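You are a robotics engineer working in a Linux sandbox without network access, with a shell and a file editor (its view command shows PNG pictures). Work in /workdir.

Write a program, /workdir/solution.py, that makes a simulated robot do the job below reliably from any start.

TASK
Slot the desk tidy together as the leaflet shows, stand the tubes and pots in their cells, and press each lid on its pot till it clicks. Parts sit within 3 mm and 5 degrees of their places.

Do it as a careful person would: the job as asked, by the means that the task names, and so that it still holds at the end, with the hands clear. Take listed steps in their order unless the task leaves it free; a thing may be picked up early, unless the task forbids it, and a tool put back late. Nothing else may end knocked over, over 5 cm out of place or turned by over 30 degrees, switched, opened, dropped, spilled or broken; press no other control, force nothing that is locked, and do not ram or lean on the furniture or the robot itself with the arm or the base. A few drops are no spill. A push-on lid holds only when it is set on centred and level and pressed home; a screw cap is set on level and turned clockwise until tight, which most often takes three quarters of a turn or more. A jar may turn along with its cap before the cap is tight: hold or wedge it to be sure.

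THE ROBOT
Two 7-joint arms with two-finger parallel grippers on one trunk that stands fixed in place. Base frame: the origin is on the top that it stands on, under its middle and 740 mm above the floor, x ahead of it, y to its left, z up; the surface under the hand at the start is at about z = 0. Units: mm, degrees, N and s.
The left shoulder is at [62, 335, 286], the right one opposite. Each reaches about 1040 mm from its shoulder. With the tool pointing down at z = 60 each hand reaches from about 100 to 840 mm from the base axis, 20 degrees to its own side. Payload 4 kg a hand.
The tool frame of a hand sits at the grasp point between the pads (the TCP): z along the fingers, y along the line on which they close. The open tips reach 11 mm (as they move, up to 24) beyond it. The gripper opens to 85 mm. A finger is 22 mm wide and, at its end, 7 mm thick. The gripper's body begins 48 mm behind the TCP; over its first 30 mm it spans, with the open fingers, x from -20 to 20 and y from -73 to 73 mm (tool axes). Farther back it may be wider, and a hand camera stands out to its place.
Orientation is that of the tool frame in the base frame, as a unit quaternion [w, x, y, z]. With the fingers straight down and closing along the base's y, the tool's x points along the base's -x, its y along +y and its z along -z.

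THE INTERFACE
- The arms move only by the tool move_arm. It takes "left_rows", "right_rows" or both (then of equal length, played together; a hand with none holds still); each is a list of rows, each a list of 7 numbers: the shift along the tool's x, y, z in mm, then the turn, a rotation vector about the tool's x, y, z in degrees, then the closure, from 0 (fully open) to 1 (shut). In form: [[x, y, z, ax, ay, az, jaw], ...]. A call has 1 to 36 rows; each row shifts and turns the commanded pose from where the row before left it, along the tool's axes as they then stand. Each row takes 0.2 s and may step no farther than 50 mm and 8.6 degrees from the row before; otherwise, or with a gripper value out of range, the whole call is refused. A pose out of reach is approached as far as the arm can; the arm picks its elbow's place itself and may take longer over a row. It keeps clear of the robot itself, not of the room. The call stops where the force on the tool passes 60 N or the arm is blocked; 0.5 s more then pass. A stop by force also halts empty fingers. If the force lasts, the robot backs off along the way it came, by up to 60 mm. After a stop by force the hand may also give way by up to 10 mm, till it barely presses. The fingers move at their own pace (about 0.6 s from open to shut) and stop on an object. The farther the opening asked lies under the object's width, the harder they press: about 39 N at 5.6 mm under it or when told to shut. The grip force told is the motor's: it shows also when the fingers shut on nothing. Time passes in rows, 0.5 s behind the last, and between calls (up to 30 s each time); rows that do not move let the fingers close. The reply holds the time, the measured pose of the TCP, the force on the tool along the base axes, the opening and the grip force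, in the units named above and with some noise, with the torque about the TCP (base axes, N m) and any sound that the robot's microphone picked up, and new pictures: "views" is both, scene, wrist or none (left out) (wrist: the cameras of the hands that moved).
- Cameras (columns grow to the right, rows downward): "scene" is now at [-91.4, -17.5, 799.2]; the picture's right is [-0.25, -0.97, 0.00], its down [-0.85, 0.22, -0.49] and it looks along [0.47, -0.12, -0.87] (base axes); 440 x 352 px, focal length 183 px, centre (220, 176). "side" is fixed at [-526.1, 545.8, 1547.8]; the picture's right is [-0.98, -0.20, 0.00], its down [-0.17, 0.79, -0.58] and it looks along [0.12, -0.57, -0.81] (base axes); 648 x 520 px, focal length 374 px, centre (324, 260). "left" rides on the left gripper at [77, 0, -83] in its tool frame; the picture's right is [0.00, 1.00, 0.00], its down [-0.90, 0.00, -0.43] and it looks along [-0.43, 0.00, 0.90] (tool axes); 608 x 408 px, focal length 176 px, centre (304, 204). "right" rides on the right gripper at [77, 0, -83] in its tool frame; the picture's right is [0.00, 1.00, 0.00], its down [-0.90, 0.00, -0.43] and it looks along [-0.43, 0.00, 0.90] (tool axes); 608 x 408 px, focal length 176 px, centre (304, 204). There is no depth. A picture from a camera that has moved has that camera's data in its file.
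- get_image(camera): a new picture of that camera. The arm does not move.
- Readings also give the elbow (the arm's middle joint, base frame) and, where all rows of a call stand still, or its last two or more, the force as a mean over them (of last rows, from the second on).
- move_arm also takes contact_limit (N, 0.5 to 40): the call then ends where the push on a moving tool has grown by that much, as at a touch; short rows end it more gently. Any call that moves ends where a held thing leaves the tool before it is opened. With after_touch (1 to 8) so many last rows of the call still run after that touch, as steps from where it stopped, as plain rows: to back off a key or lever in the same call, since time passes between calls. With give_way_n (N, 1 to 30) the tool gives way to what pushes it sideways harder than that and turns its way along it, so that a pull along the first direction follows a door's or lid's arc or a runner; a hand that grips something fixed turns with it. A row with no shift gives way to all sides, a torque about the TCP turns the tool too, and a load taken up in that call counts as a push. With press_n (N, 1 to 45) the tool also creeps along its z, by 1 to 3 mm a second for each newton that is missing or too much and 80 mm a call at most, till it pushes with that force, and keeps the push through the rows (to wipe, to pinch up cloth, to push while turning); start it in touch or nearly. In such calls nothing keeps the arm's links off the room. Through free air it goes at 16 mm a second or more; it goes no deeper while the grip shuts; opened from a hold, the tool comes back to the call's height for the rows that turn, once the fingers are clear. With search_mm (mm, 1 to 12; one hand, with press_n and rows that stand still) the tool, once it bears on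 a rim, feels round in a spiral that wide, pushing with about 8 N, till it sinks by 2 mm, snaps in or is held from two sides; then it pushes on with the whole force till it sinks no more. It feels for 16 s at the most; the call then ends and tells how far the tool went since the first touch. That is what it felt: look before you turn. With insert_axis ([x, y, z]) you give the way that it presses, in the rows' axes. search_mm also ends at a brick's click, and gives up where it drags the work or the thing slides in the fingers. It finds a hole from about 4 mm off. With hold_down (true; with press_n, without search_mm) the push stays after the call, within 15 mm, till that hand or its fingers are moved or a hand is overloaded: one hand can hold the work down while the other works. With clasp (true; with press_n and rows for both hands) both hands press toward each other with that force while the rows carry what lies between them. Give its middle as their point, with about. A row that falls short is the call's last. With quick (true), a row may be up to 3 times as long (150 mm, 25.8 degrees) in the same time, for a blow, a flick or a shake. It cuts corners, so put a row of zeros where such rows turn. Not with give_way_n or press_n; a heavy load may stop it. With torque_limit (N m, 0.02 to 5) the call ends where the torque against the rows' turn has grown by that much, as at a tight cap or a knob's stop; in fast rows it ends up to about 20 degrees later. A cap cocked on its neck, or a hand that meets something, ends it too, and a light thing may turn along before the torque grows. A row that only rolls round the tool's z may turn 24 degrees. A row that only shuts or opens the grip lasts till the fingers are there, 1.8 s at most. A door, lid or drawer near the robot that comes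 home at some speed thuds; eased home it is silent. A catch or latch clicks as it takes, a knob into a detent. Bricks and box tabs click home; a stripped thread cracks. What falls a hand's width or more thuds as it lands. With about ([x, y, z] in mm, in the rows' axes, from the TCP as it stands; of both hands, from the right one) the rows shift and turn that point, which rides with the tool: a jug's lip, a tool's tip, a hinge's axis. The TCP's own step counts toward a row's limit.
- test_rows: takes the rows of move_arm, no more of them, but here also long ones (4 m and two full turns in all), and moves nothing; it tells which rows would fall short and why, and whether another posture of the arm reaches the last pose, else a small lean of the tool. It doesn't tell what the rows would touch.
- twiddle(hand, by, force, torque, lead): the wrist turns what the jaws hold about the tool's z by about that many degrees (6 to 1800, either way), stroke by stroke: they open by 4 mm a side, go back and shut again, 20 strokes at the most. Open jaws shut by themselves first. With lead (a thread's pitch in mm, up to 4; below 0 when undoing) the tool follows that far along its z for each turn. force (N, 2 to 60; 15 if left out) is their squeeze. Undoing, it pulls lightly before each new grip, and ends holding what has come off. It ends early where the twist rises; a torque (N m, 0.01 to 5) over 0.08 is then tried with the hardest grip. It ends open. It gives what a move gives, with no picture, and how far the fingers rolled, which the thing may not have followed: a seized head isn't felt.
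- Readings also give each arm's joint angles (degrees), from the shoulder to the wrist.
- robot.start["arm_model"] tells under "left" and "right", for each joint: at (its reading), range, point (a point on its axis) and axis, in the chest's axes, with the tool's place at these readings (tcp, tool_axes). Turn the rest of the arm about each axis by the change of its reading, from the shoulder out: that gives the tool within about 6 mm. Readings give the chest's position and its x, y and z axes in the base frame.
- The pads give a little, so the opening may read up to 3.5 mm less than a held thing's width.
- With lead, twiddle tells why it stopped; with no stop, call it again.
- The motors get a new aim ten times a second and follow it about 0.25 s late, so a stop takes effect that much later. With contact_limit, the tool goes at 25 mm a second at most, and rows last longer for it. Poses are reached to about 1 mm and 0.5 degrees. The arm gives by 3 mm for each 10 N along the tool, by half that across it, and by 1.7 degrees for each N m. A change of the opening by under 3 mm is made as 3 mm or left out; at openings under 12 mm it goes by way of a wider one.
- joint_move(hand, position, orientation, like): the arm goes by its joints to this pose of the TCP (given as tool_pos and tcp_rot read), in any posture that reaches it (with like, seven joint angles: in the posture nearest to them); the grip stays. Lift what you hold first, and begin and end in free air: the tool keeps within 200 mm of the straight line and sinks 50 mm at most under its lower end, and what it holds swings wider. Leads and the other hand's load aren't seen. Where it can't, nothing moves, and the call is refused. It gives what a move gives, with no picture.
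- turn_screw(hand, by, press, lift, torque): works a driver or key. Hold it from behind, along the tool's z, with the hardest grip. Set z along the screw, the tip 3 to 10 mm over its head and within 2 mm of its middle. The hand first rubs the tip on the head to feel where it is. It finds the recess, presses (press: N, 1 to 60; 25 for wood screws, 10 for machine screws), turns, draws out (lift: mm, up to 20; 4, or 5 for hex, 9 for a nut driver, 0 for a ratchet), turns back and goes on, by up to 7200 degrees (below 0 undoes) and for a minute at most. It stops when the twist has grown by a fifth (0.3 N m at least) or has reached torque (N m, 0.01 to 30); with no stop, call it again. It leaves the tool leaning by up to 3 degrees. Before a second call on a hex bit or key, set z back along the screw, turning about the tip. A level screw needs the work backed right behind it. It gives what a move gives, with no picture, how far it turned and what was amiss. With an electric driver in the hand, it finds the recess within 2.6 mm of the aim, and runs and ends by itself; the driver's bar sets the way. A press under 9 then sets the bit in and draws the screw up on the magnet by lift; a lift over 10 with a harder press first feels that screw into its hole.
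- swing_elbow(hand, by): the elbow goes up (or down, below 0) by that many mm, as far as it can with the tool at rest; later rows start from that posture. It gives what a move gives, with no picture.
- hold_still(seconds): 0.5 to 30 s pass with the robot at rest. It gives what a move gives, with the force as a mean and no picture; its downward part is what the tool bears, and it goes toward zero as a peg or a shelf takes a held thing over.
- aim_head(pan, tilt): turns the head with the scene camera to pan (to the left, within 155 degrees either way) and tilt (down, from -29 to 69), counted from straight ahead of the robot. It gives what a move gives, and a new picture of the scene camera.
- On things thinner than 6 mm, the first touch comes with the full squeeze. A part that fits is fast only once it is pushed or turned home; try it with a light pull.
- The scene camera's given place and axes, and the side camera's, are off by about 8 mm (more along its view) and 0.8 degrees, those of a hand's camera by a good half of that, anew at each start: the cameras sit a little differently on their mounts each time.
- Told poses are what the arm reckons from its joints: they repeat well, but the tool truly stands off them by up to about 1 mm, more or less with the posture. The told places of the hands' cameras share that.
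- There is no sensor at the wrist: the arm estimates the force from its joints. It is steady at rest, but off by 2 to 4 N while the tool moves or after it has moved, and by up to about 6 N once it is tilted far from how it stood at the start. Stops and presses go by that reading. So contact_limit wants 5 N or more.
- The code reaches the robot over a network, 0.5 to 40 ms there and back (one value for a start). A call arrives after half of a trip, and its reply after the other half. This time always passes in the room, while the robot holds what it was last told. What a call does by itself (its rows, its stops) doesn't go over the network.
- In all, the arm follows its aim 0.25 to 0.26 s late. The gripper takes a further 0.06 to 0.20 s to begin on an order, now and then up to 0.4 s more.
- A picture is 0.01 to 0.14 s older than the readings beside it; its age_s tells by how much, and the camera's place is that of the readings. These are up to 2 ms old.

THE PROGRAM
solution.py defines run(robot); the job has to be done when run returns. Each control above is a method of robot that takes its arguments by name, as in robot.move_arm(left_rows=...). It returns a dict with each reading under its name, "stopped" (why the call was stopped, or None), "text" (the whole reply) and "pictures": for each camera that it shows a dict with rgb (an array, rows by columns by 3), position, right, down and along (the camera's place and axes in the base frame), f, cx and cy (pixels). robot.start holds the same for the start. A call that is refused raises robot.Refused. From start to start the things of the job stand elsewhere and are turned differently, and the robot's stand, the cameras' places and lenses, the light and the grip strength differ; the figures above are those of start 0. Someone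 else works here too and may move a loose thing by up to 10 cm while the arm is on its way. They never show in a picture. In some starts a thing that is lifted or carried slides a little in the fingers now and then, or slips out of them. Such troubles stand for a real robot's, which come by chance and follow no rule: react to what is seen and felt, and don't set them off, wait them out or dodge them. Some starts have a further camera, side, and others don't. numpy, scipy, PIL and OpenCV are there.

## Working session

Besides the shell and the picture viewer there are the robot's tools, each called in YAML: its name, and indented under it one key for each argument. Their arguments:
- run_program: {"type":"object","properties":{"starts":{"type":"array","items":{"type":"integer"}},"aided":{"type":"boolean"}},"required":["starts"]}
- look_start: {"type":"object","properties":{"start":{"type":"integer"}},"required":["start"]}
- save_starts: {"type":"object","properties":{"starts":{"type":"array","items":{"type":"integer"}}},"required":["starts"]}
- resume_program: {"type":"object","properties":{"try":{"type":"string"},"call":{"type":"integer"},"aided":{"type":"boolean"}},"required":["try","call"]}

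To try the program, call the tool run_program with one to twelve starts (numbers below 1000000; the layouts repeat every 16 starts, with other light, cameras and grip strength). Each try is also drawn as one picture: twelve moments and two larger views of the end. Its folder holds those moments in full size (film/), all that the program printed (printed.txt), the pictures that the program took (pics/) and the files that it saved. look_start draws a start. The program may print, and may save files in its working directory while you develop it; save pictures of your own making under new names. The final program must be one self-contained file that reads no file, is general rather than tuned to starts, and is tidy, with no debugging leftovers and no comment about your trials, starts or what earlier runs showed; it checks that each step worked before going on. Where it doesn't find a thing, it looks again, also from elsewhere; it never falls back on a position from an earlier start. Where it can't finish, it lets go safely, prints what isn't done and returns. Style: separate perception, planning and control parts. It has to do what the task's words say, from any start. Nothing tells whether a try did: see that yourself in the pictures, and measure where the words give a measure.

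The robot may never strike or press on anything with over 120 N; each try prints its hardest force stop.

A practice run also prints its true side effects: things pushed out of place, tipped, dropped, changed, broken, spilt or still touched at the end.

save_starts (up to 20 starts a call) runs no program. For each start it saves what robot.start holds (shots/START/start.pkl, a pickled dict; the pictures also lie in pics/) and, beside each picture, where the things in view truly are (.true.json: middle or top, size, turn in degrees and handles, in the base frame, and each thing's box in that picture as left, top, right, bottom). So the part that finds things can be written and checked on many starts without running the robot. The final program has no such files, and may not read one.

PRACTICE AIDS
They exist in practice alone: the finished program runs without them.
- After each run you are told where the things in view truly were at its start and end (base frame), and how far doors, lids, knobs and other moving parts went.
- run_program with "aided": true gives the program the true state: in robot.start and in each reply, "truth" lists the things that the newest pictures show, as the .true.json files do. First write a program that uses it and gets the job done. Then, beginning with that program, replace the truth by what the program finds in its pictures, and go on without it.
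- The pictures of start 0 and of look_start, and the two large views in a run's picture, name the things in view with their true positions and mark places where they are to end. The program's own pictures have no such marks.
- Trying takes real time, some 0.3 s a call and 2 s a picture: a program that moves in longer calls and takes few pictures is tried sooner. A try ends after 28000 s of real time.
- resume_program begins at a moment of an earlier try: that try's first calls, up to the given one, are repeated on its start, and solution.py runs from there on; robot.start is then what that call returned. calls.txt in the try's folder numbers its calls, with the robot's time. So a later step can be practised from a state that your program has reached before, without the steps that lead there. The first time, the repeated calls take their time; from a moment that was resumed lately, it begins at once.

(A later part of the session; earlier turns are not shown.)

View /workdir/pics/m.png

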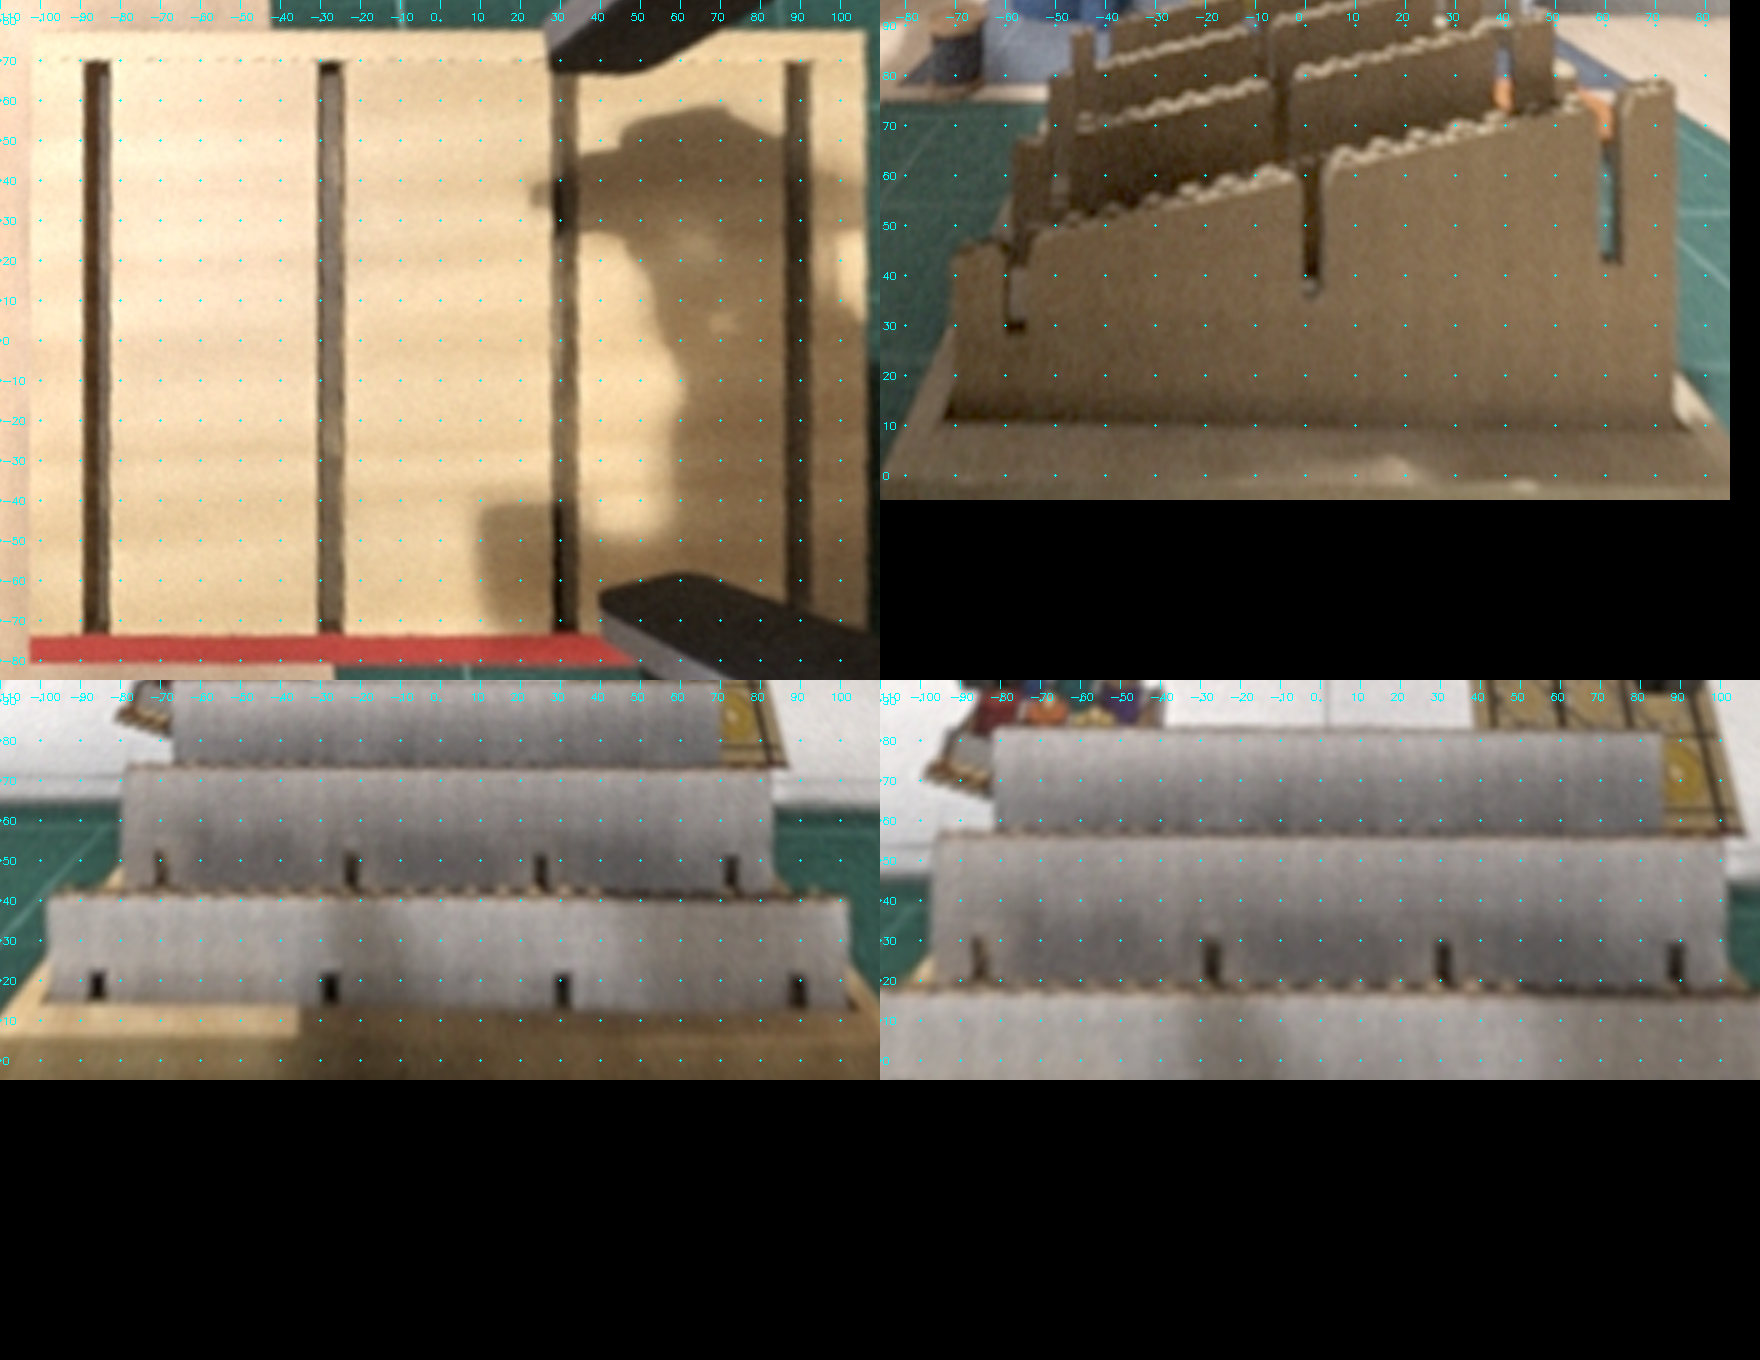

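```bash
cd /workdir; cat > dev/e2.py <<'E'
def run(robot):
    x=X(robot)
    x.go('right',[400,-480,330],DOWN)
    B=np.array([230,-117,15.])
    def view(h,yaw,tilt,dist,tag,at=B,lead=-12):
        R=Rz(yaw)@Ry(-tilt)@DOWN
        d=Rz(yaw)@Ry(-(tilt+25.5+lead))@np.array([0,0,-1.])
        x.look(h,at-d*dist,yaw,tilt,tag)
    x.go('left',[350,-50,300],DOWN)
    for yaw,tilt,dist in [(0,0,270),(0,-15,200),(-45,0,230),(-90,0,230),(-135,0,230),(-180,0,230),(-180,-20,230),(-90,-20,250),(-90,20,250),(0,20,260),(45,0,230)]:
        view('left',yaw,tilt,dist,'cal')
    x.go('left',[300,-117,200],Rz(-6)@DOWN)
    x.go('left',[300,-117,40],Rz(-6)@DOWN); x.snap('left','close')
    x.go('left',[330,-117,200],Rz(-6)@DOWN)
    x.go('left',[400,60,260],DOWN)
    x.look('right',[400,-300,330],45,30,'t')
    x.look('right',[400,-190,280],90,64.5,'grip')
    x.go('left',[400,60,260],DOWN,jaw=0.95); x.r.hold_still(seconds=1); x.snap('right','grip')
    for j in (0.95,0.76,0.47,0.35,0.0):
        x.go('left',[400,60,260],Rz(-90)@DOWN,jaw=j); x.last=x.r.hold_still(seconds=1); print(j,x.last['left_opening']); x.snap('right','grip'); x.snap('left','self')
    x.go('left',[400,250,330],DOWN)
    x.look('right',[400,-300,330],0,0,'t')
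    for yaw,tilt,dist in [(0,0,270),(0,-15,200),(45,0,230),(90,0,230),(135,0,230),(180,0,230),(180,-20,230),(90,-20,250),(90,20,250),(0,20,260),(-45,0,230)]:
        view('right',yaw,tilt,dist,'cal')
    print(x.r.test_rows(right_rows=[[0,0,0,0,0,90,0],[600,0,0,0,0,0,0]]))
E
cat dev/xlib.py dev/e2.py > solution.py
```

```text
(no output)
```

run_program:
  starts: [0]

```text
start 0: the program ran to its end; ended at 84 s after 82 calls; force stops 0; side effects: none; picture: runs/004_start0/film.png
truly, at the start (base frame, mm): grooved base middle [230.0, -117.0, 8.0], turned -6.0 degrees; sloping panel middle [355.0, 163.0, 43.0], turned -90.0 degrees; sloping panel middle [355.0, 129.0, 43.0], turned -90.0 degrees; sloping panel middle [355.0, 95.0, 43.0], turned -90.0 degrees; sloping panel middle [355.0, 61.0, 43.0], turned -90.0 degrees; low slotted panel middle [436.0, -100.0, 23.0], turned -90.0 degrees; medium slotted panel middle [470.0, -100.0, 30.0], turned -90.0 degrees; tall slotted panel middle [504.0, -100.0, 37.0], turned -90.0 degrees; blue pen tube middle [424.0, -285.0, 56.0], turned 99.0 degrees; teal pen tube middle [391.0, -382.0, 50.0], turned 6.0 degrees; purple pen tube middle [110.0, -248.0, 44.0], turned -104.0 degrees; red little pot middle [177.0, -351.0, 31.0], turned -178.0 degrees; orange little pot middle [299.0, -243.0, 31.0], turned -86.0 degrees; yellow little pot middle [489.0, -409.0, 31.0], turned 30.0 degrees; red pot lid middle [193.0, 123.0, 13.0], turned -98.0 degrees; orange pot lid middle [482.0, 180.0, 13.0], turned 17.0 degrees
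truly, at the end (base frame, mm): grooved base middle [230.0, -117.0, 8.0], turned -6.0 degrees; sloping panel middle [355.0, 163.0, 43.0], turned -90.0 degrees; sloping panel middle [355.0, 129.0, 43.0], turned -90.0 degrees; sloping panel middle [355.0, 95.0, 43.0], turned -90.0 degrees; sloping panel middle [355.0, 61.0, 43.0], turned -90.0 degrees; low slotted panel middle [436.0, -100.0, 23.0], turned -90.0 degrees; medium slotted panel middle [470.0, -100.0, 30.0], turned -90.0 degrees; tall slotted panel middle [504.0, -100.0, 37.0], turned -90.0 degrees; blue pen tube middle [424.0, -285.0, 56.0], turned 99.0 degrees; teal pen tube middle [391.0, -382.0, 50.0], turned 6.0 degrees; purple pen tube middle [110.0, -248.0, 44.0], turned -104.0 degrees; red little pot middle [177.0, -351.0, 31.0], turned -178.0 degrees; orange little pot middle [299.0, -243.0, 31.0], turned -86.0 degrees; yellow little pot middle [489.0, -409.0, 31.0], turned 30.0 degrees; red pot lid middle [193.0, 123.0, 13.0], turned -98.0 degrees; orange pot lid middle [482.0, 180.0, 13.0], turned 17.0 degrees
0] err [-0.7 -0.1 -0.7] 0.49 [-2.1, 63.5, -107.3, 89.9, 62.3, 105.9, 174.3] F [-0.2, 0.3, -0.5] open 45.2
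0.47 45.2
left -> [400  60 260] err [ 0.3 -0.2  0.1] 0.11 [-2.4, 63.6, -107.6, 89.8, 62.3, 105.7, 174.5] F [1.1, 0.7, -0.4] open 55.2
0.35 55.2
left -> [400  60 260] err [ 0.3 -0.2  0.2] 0.11 [-2.4, 63.6, -107.6, 89.8, 62.3, 105.7, 174.5] F [1.2, 0.8, -0.4] open 85.2
0.0 85.2
left -> [400 250 330] err [-0.4  0.8 -0.4] 0.54 [-40.9, 46.3, -108.9, 95.2, 44.1, 99.5, 114.1] F [0.5, 1.1, -0.5] open 85.2
right -> [ 477. -300.  247.] err [0.6 0.8 0.6] 0.28 [41.8, 23.5, 53.4, 97.2, -19.9, 69.3, -163.5] F [0.5, 1.1, 1.0] open 85.2
right -> [ 244.  -117.   194.5] err [-1.2  0.3  0.7] 0.26 [118.5, 36.3, 103.9, 126.0, -38.0, 68.8, -175.9] F [0.4, -0.1, 1.4] open 85.2
right -> [ 288.1 -117.   114.8] err [-0.2 -0.1 -0.9] 0.68 [81.7, 47.1, 75.7, 118.2, -48.5, 76.0, -160.5] F [1.4, 0.7, 0.7] open 85.2
right -> [ 246.5 -100.5  155.6] err [0.7 0.  0.5] 0.34 [111.8, 29.9, 84.9, 128.0, -37.3, 55.0, -139.3] F [0.1, 0.4, 0.3] open 85.2
right -> [230.  -93.7 155.6] err [-0.6  0.7 -0.2] 0.14 [110.8, 21.3, 72.7, 128.4, -27.5, 48.5, -110.0] F [1.7, -0.2, 0.6] open 85.2
right -> [ 213.5 -100.5  155.6] err [-0.3 -0.4 -0.3] 0.26 [106.8, 13.6, 60.5, 130.8, -17.0, 43.7, -79.5] F [1.0, 1.5, 1.1] open 85.2
right -> [ 206.7 -117.   155.6] err [0.7 0.6 0.2] 0.23 [99.9, 8.8, 51.0, 133.2, -10.6, 41.6, -41.3] F [0.8, 1.1, 0.1] open 85.2
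right -> [ 160.  -117.   139.2] err [-0.4 -0.8  0.6] 0.33 [148.9, 13.0, 68.2, 143.8, 16.2, 29.6, -95.7] F [1.0, -0.1, 1.6] open 85.2
right -> [230.  -44.7 159.1] err [-0.6  0.2 -0.8] 0.36 [108.3, 41.4, 66.7, 106.2, -24.0, 72.3, -122.0] F [-0.6, 0.0, 0.4] open 85.2
right -> [ 230.  -154.2  171.8] err [-0.1  0.5 -0. ] 0.61 [107.2, -16.7, 73.6, 144.7, -2.5, 28.8, -120.6] F [0.7, 0.0, 1.0] open 85.2
right -> [ 187.2 -117.   180.2] err [ 35.  -29.   -5.9] 71.26 [-56.3, -23.9, -61.8, 144.9, -53.2, 52.0, -77.5] F [0.8, 0.7, 1.0] open 85.2
right -> [ 246.5 -133.5  155.6] err [0.8 0.2 0.3] 0.16 [-90.3, -80.9, -50.6, 128.7, -55.8, 112.9, -175.5] F [0.7, 0.8, 0.9] open 85.2
{'stopped': None, 'text': 'right hand would fall short: row 1, 2 (row 1: joint 6, 7 at its end (1 is at the shoulder); short by 1.0 mm and 86.0 degrees; no clear posture reaches the last pose from here)', 'right hand would fall short': 'row 1, 2 (row 1: joint 6, 7 at its end (1 is at the shoulder); short by 1.0 mm and 86.0 degrees; no clear posture reaches the last pose from here)', 'pictures': {}}
```

```bash
cd /workdir; cat runs/004_start0/printed.txt | cut -c1-150 | head -32; ls runs/004_start0/pics/*.png | xargs -n1 basename | tr '\n' ' '; python3 - <<'E'
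import pickle,sys
sys.path.insert(0,'dev')
from vt import *
L=pickle.load(open('runs/004_start0/log.pkl','rb'))
print([(i,t,h) for i,(t,h,r) in enumerate(L)])
print(L[0][2].keys())
g=[r['pictures'][h]['rgb'][::-1,::-1] for t,h,r in L if t in('grip','close')]
save('pics/m.png',g,3)
E
```

```text
right -> [ 400 -480  330] err [-0.3  0.1 -0.6] 0.36 [22.0, 11.3, 56.6, 94.4, -9.8, 79.3, -144.1] F [1.2, -0.7, 0.3] open 85.2
left -> [350 -50 300] err [-0.8 -0.2  0.3] 0.11 [39.5, 25.4, -20.9, 76.9, 9.0, 79.3, 119.8] F [1.0, -1.3, 0.8] open 85.2
left -> [ 244.  -117.   194.5] err [ 0.  -0.1 -0.5] 0.26 [54.7, 31.3, -20.2, 88.2, 11.8, 62.8, 102.4] F [1.0, 0.3, 0.7] open 85.2
left -> [ 288.1 -117.   114.8] err [-0.5 -1.2 -0. ] 0.39 [41.5, 45.6, -24.6, 81.7, 4.5, 62.9, 117.2] F [2.6, 1.0, -0.3] open 85.2
left -> [ 246.5 -133.5  155.6] err [0.2 1.2 0.6] 0.16 [49.4, 37.8, -30.6, 87.8, 21.0, 60.4, 139.8] F [0.8, 0.2, -1.0] open 85.2
left -> [ 230.  -140.3  155.6] err [ 0.4 -0.8 -0.8] 0.42 [43.1, 43.2, -47.2, 87.1, 33.6, 64.7, 173.1] F [1.9, -1.4, 0.7] open 85.2
left -> [ 213.5 -133.5  155.6] err [ 3.2 -0.   0.4] 9.52 [39.0, 86.8, -117.4, 89.7, 86.7, 117.4, 175.3] F [3.0, 0.3, -0.9] open 85.2
left -> [ 206.7 -117.   155.6] err [  9.1 -16.4   0.3] 54.51 [39.1, 86.7, -117.3, 89.7, 86.6, 117.4, 175.1] F [2.7, 0.7, -0.9] open 85.2
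left -> [ 160.  -117.   139.2] err [ 54.  -14.8  15.5] 56.55 [39.2, 86.7, -117.1, 90.6, 86.7, 117.4, 175.3] F [2.1, -0.5, 0.6] open 85.2
left -> [ 230.  -189.3  159.1] err [-0.1  0.1  0.8] 0.38 [54.8, 73.5, -82.9, 47.6, 67.9, 115.6, 166.2] F [2.4, 0.6, 0.2] open 85.2
left -> [230.  -79.8 171.8] err [ 0.  -0.3 -0.2] 0.49 [11.5, 64.3, -99.9, 116.7, 76.7, 71.6, 137.5] F [-0.3, -1.0, -0.9] open 85.2
left -> [ 187.2 -117.   180.2] err [-0.   0.4 -0.3] 0.23 [47.1, 49.0, -71.9, 97.5, 64.2, 85.1, 45.9] F [1.8, 0.3, -2.6] open 85.2
left -> [ 246.5 -100.5  155.6] err [-0.1 -0.2 -0.2] 0.29 [28.2, 52.7, -72.7, 93.4, 51.9, 74.2, 24.8] F [2.2, 1.0, -0.3] open 85.2
left -> [ 300 -117  200] err [ 0.5 -0.6  0.7] 0.66 [25.8, 58.6, -83.3, 81.3, 57.9, 88.9, 81.7] F [1.3, -0.8, -0.7] open 85.2
left -> [ 300 -117   40] err [-0.9  0.  -0.3] 0.26 [26.6, 70.9, -73.7, 91.3, 70.4, 74.4, 73.4] F [0.3, 0.2, 1.0] open 85.2
left -> [ 330 -117  200] err [-0.1  1.2  0.8] 0.19 [24.3, 59.3, -82.8, 78.4, 58.7, 89.8, 85.2] F [1.1, 0.3, 0.7] open 85.2
left -> [400  60 260] err [-0.9  0.7 -0.2] 0.51 [-6.0, 52.7, -94.6, 90.5, 52.6, 92.9, 92.6] F [1.8, 1.1, -0.2] open 85.2
right -> [ 476.5 -223.5  296.6] err [0.6 0.1 0.6] 0.36 [35.9, 3.1, 38.6, 114.0, -32.6, 46.8, -113.5] F [1.3, 0.1, 0.7] open 85.2
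right -> [400.  -81.9 313.8] err [-0.1 -0.6  0.8] 0.33 [15.9, 19.6, 27.4, 121.2, -72.1, 83.6, -39.2] F [1.3, 0.1, -0.5] open 85.2
left -> [400  60 260] err [ 0.1 -0.7 -0.1] 0.34 [-5.3, 52.8, -94.2, 89.7, 52.6, 93.4, 93.2] F [0.6, -0.2, 0.9] open 4.8
left -> [400  60 260] err [0.2 0.5 0.1] 0.56 [-2.7, 63.5, -107.8, 90.4, 62.6, 105.5, 173.9] F [0.6, 0.5, -0.5] open 5.2
0.95 5.2
left -> [400  60 260] err [ 0.2 -0.2  0.3] 0.14 [-2.4, 63.6, -107.7, 89.8, 62.4, 105.8, 174.5] F [0.8, 0.0, 0.1] open 20.0
0.76 20.0
left -> [400  60 260] err [-0.7 -0.1 -0.7] 0.49 [-2.1, 63.5, -107.3, 89.9, 62.3, 105.9, 174.3] F [-0.2, 0.3, -0.5] open 45.2
0.47 45.2
left -> [400  60 260] err [ 0.3 -0.2  0.1] 0.11 [-2.4, 63.6, -107.6, 89.8, 62.3, 105.7, 174.5] F [1.1, 0.7, -0.4] open 55.2
0.35 55.2
left -> [400  60 260] err [ 0.3 -0.2  0.2] 0.11 [-2.4, 63.6, -107.6, 89.8, 62.3, 105.7, 174.5] F [1.2, 0.8, -0.4] open 85.2
0.0 85.2
left -> [400 250 330] err [-0.4  0.8 -0.4] 0.54 [-40.9, 46.3, -108.9, 95.2, 44.1, 99.5, 114.1] F [0.5, 1.1, -0.5] open 85.2
right -> [ 477. -300.  247.] err [0.6 0.8 0.6] 0.28 [41.8, 23.5, 53.4, 97.2, -19.9, 69.3, -163.5] F [0.5, 1.1, 1.0] open 85.2
000_left.png 000_right.png 000_scene.png 000_side.png 004_left.png 007_left.png 009_left.png 011_left.png 014_left.png 016_left.png 018_left.png 020_left.png 023_left.png 025_left.png 027_left.png 031_left.png 036_right.png 038_right.png 041_right.png 045_right.png 046_left.png 049_right.png 050_left.png 054_right.png 055_left.png 058_right.png 059_left.png 063_right.png 064_left.png 068_right.png 070_right.png 072_right.png 075_right.png 077_right.png 079_right.png 082_right.png 084_right.png 086_right.png 089_right.png 092_right.png 094_right.png [(0, 'cal', 'left'), (1, 'cal', 'left'), (2, 'cal', 'left'), (3, 'cal', 'left'), (4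, 'cal', 'left'), (5, 'cal', 'left'), (6, 'cal', 'left'), (7, 'cal', 'left'), (8, 'cal', 'left'), (9, 'cal', 'left'), (10, 'cal', 'left'), (11, 'close', 'left'), (12, 't', 'right'), (13, 'grip', 'right'), (14, 'grip', 'right'), (15, 'grip', 'right'), (16, 'self', 'left'), (17, 'grip', 'right'), (18, 'self', 'left'), (19, 'grip', 'right'), (20, 'self', 'left'), (21, 'grip', 'right'), (22, 'self', 'left'), (23, 'grip', 'right'), (24, 'self', 'left'), (25, 't', 'right'), (26, 'cal', 'right'), (27, 'cal', 'right'), (28, 'cal', 'right'), (29, 'cal', 'right'), (30, 'cal', 'right'), (31, 'cal', 'right'), (32, 'cal', 'right'), (33, 'cal', 'right'), (34, 'cal', 'right'), (35, 'cal', 'right'), (36, 'cal', 'right')]
dict_keys(['stopped', 'text', 'taken', 'pictures'])
```

View /workdir/pics/m.png

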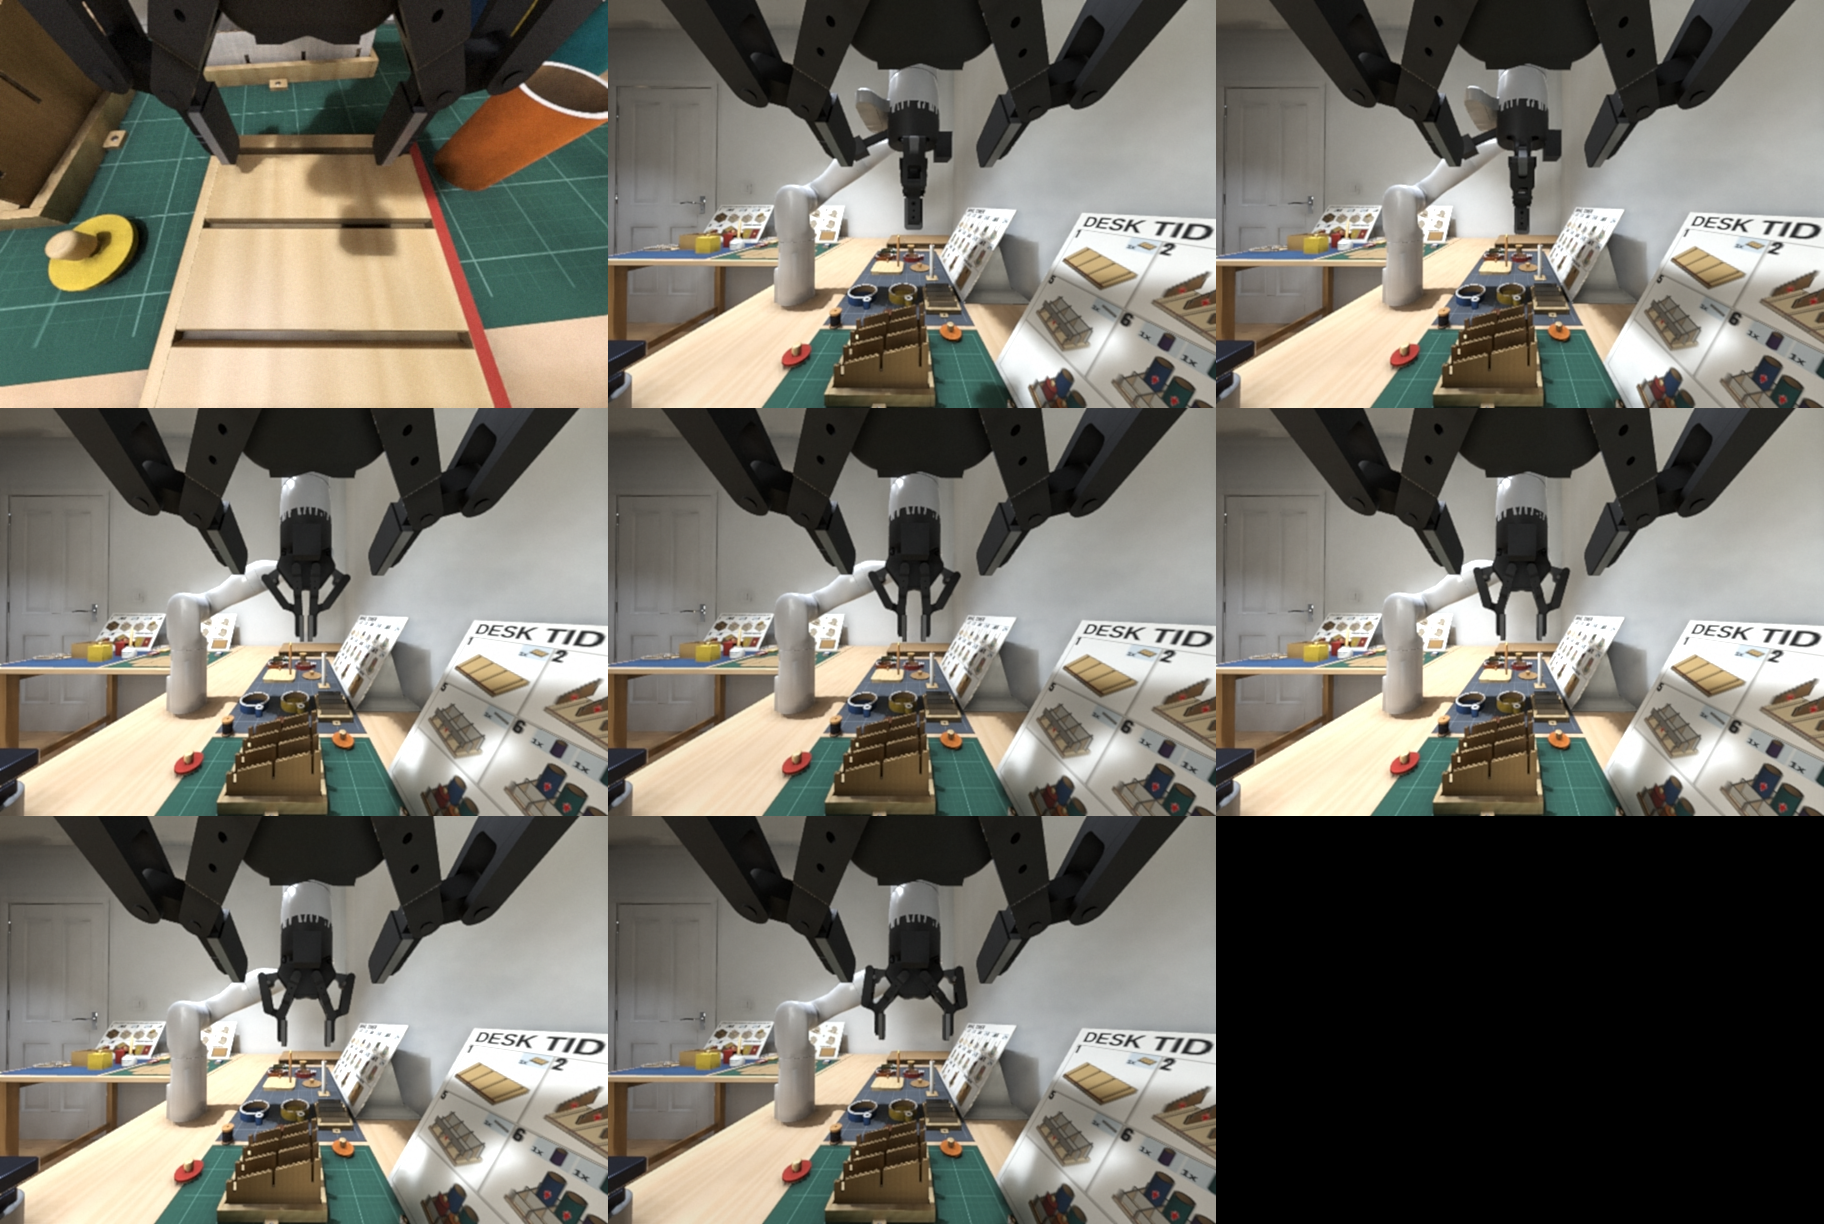

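```bash
cd /workdir; cat > dev/t.py <<'E'
from vt import *
L=pickle.load(open('runs/004_start0/log.pkl','rb'))
print(L[13][2]['text'],L[13][2]['taken'])
ims=[rect(L[i][2]['pictures']['right'],[400,60,260],[1,0,0],[0,0,1],(-110,90),(-40,190),3,gain=2) for i in (13,15,17,19,21,23)]
save('pics/m.png',ims,3)
E
python3 dev/t.py
```

```text
taken 
```

View /workdir/pics/m.png

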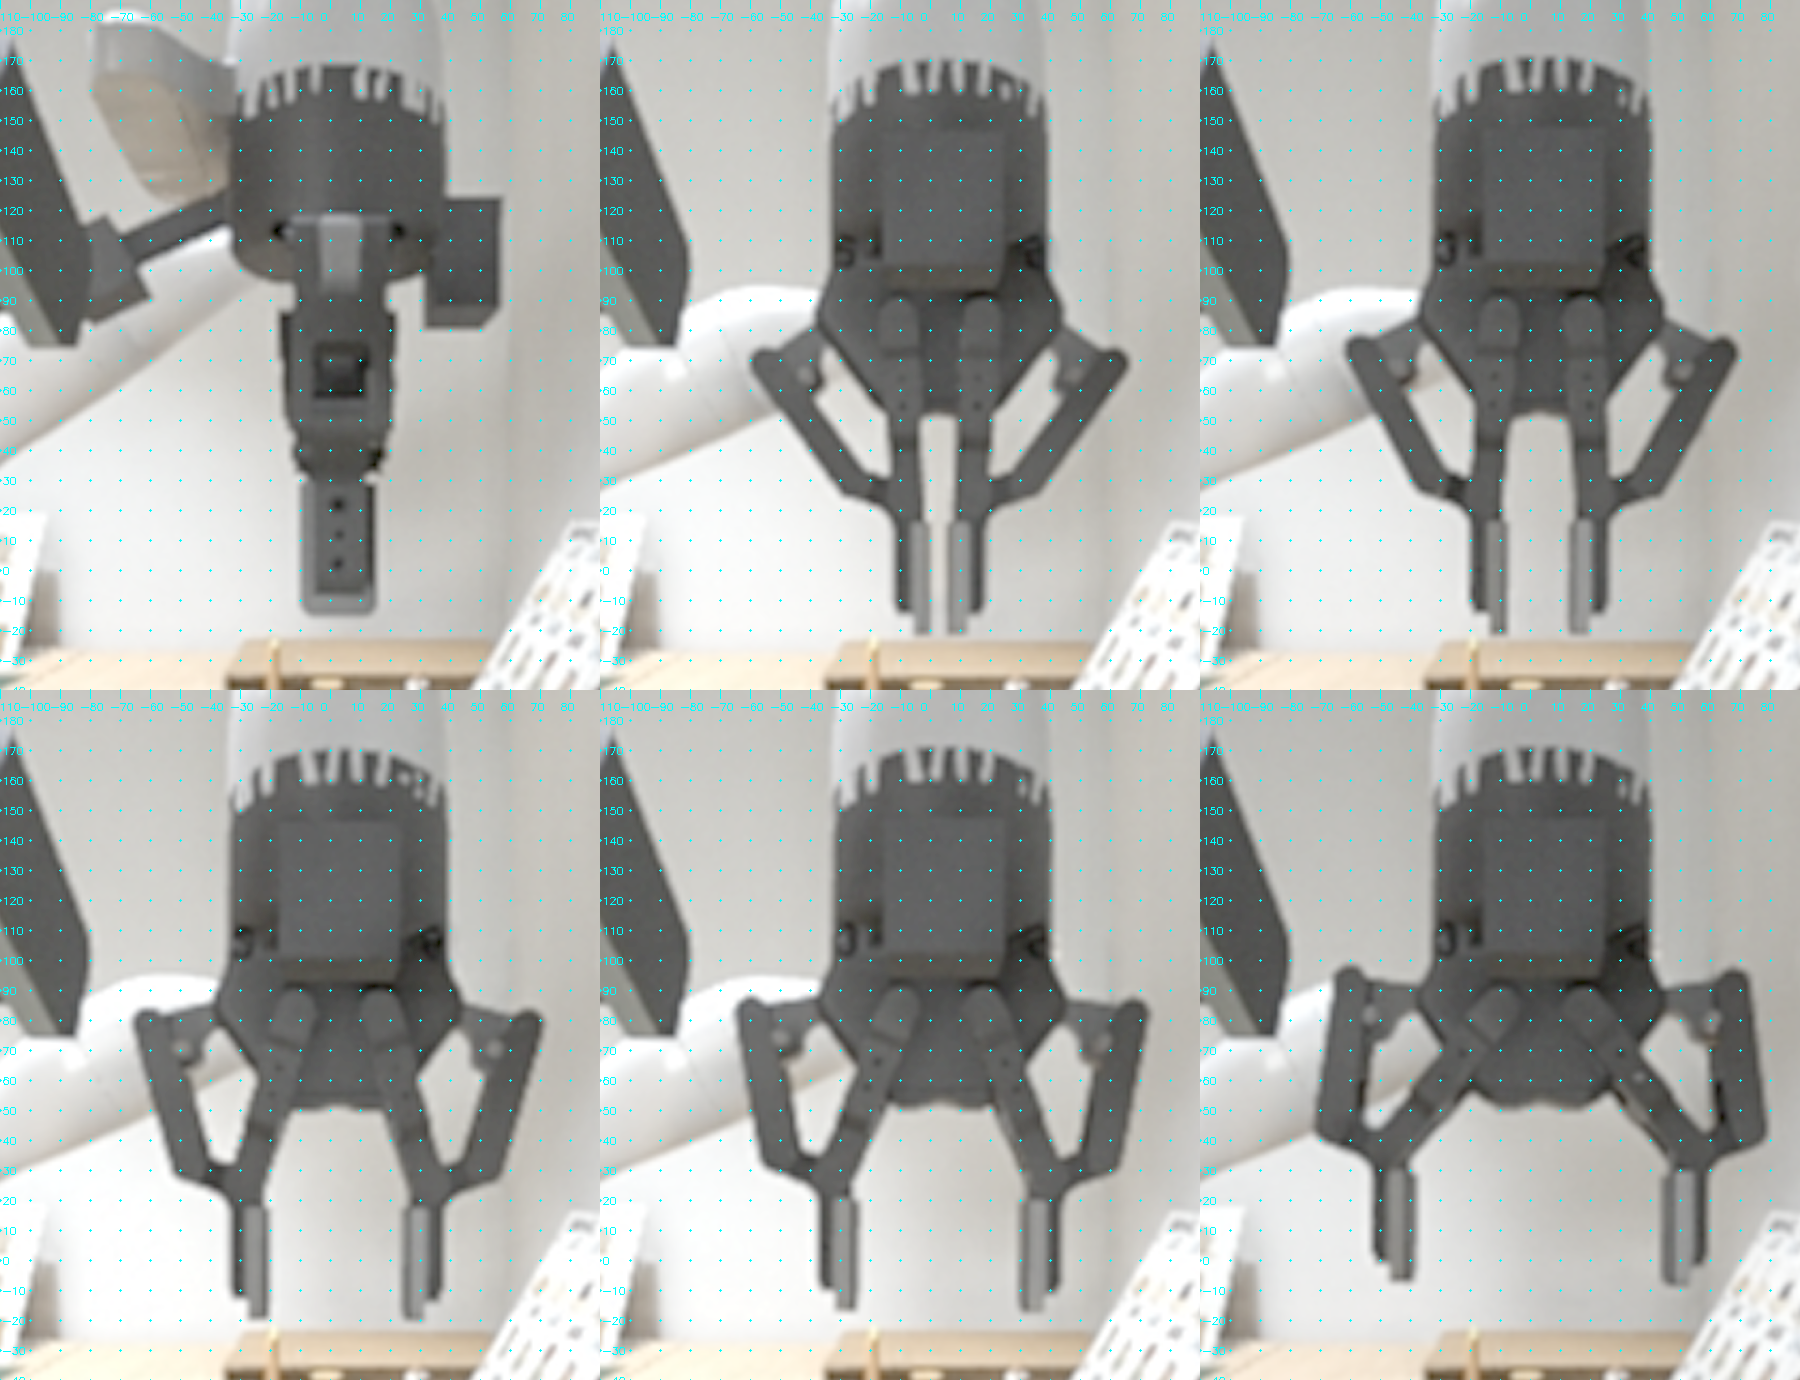

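```bash
cd /workdir; P=runs/004_start0/pics; python3 dev/mont.py pics/m.png 2 5 1 $P/031_left.png:110,30,290,110 $P/031_left.png:280,30,460,110 $P/031_left.png:130,150,310,230 $P/031_left.png:260,150,440,230 $P/031_left.png:440,100,608,210 $P/031_left.png:440,180,608,300
```

```text
(no output)
```

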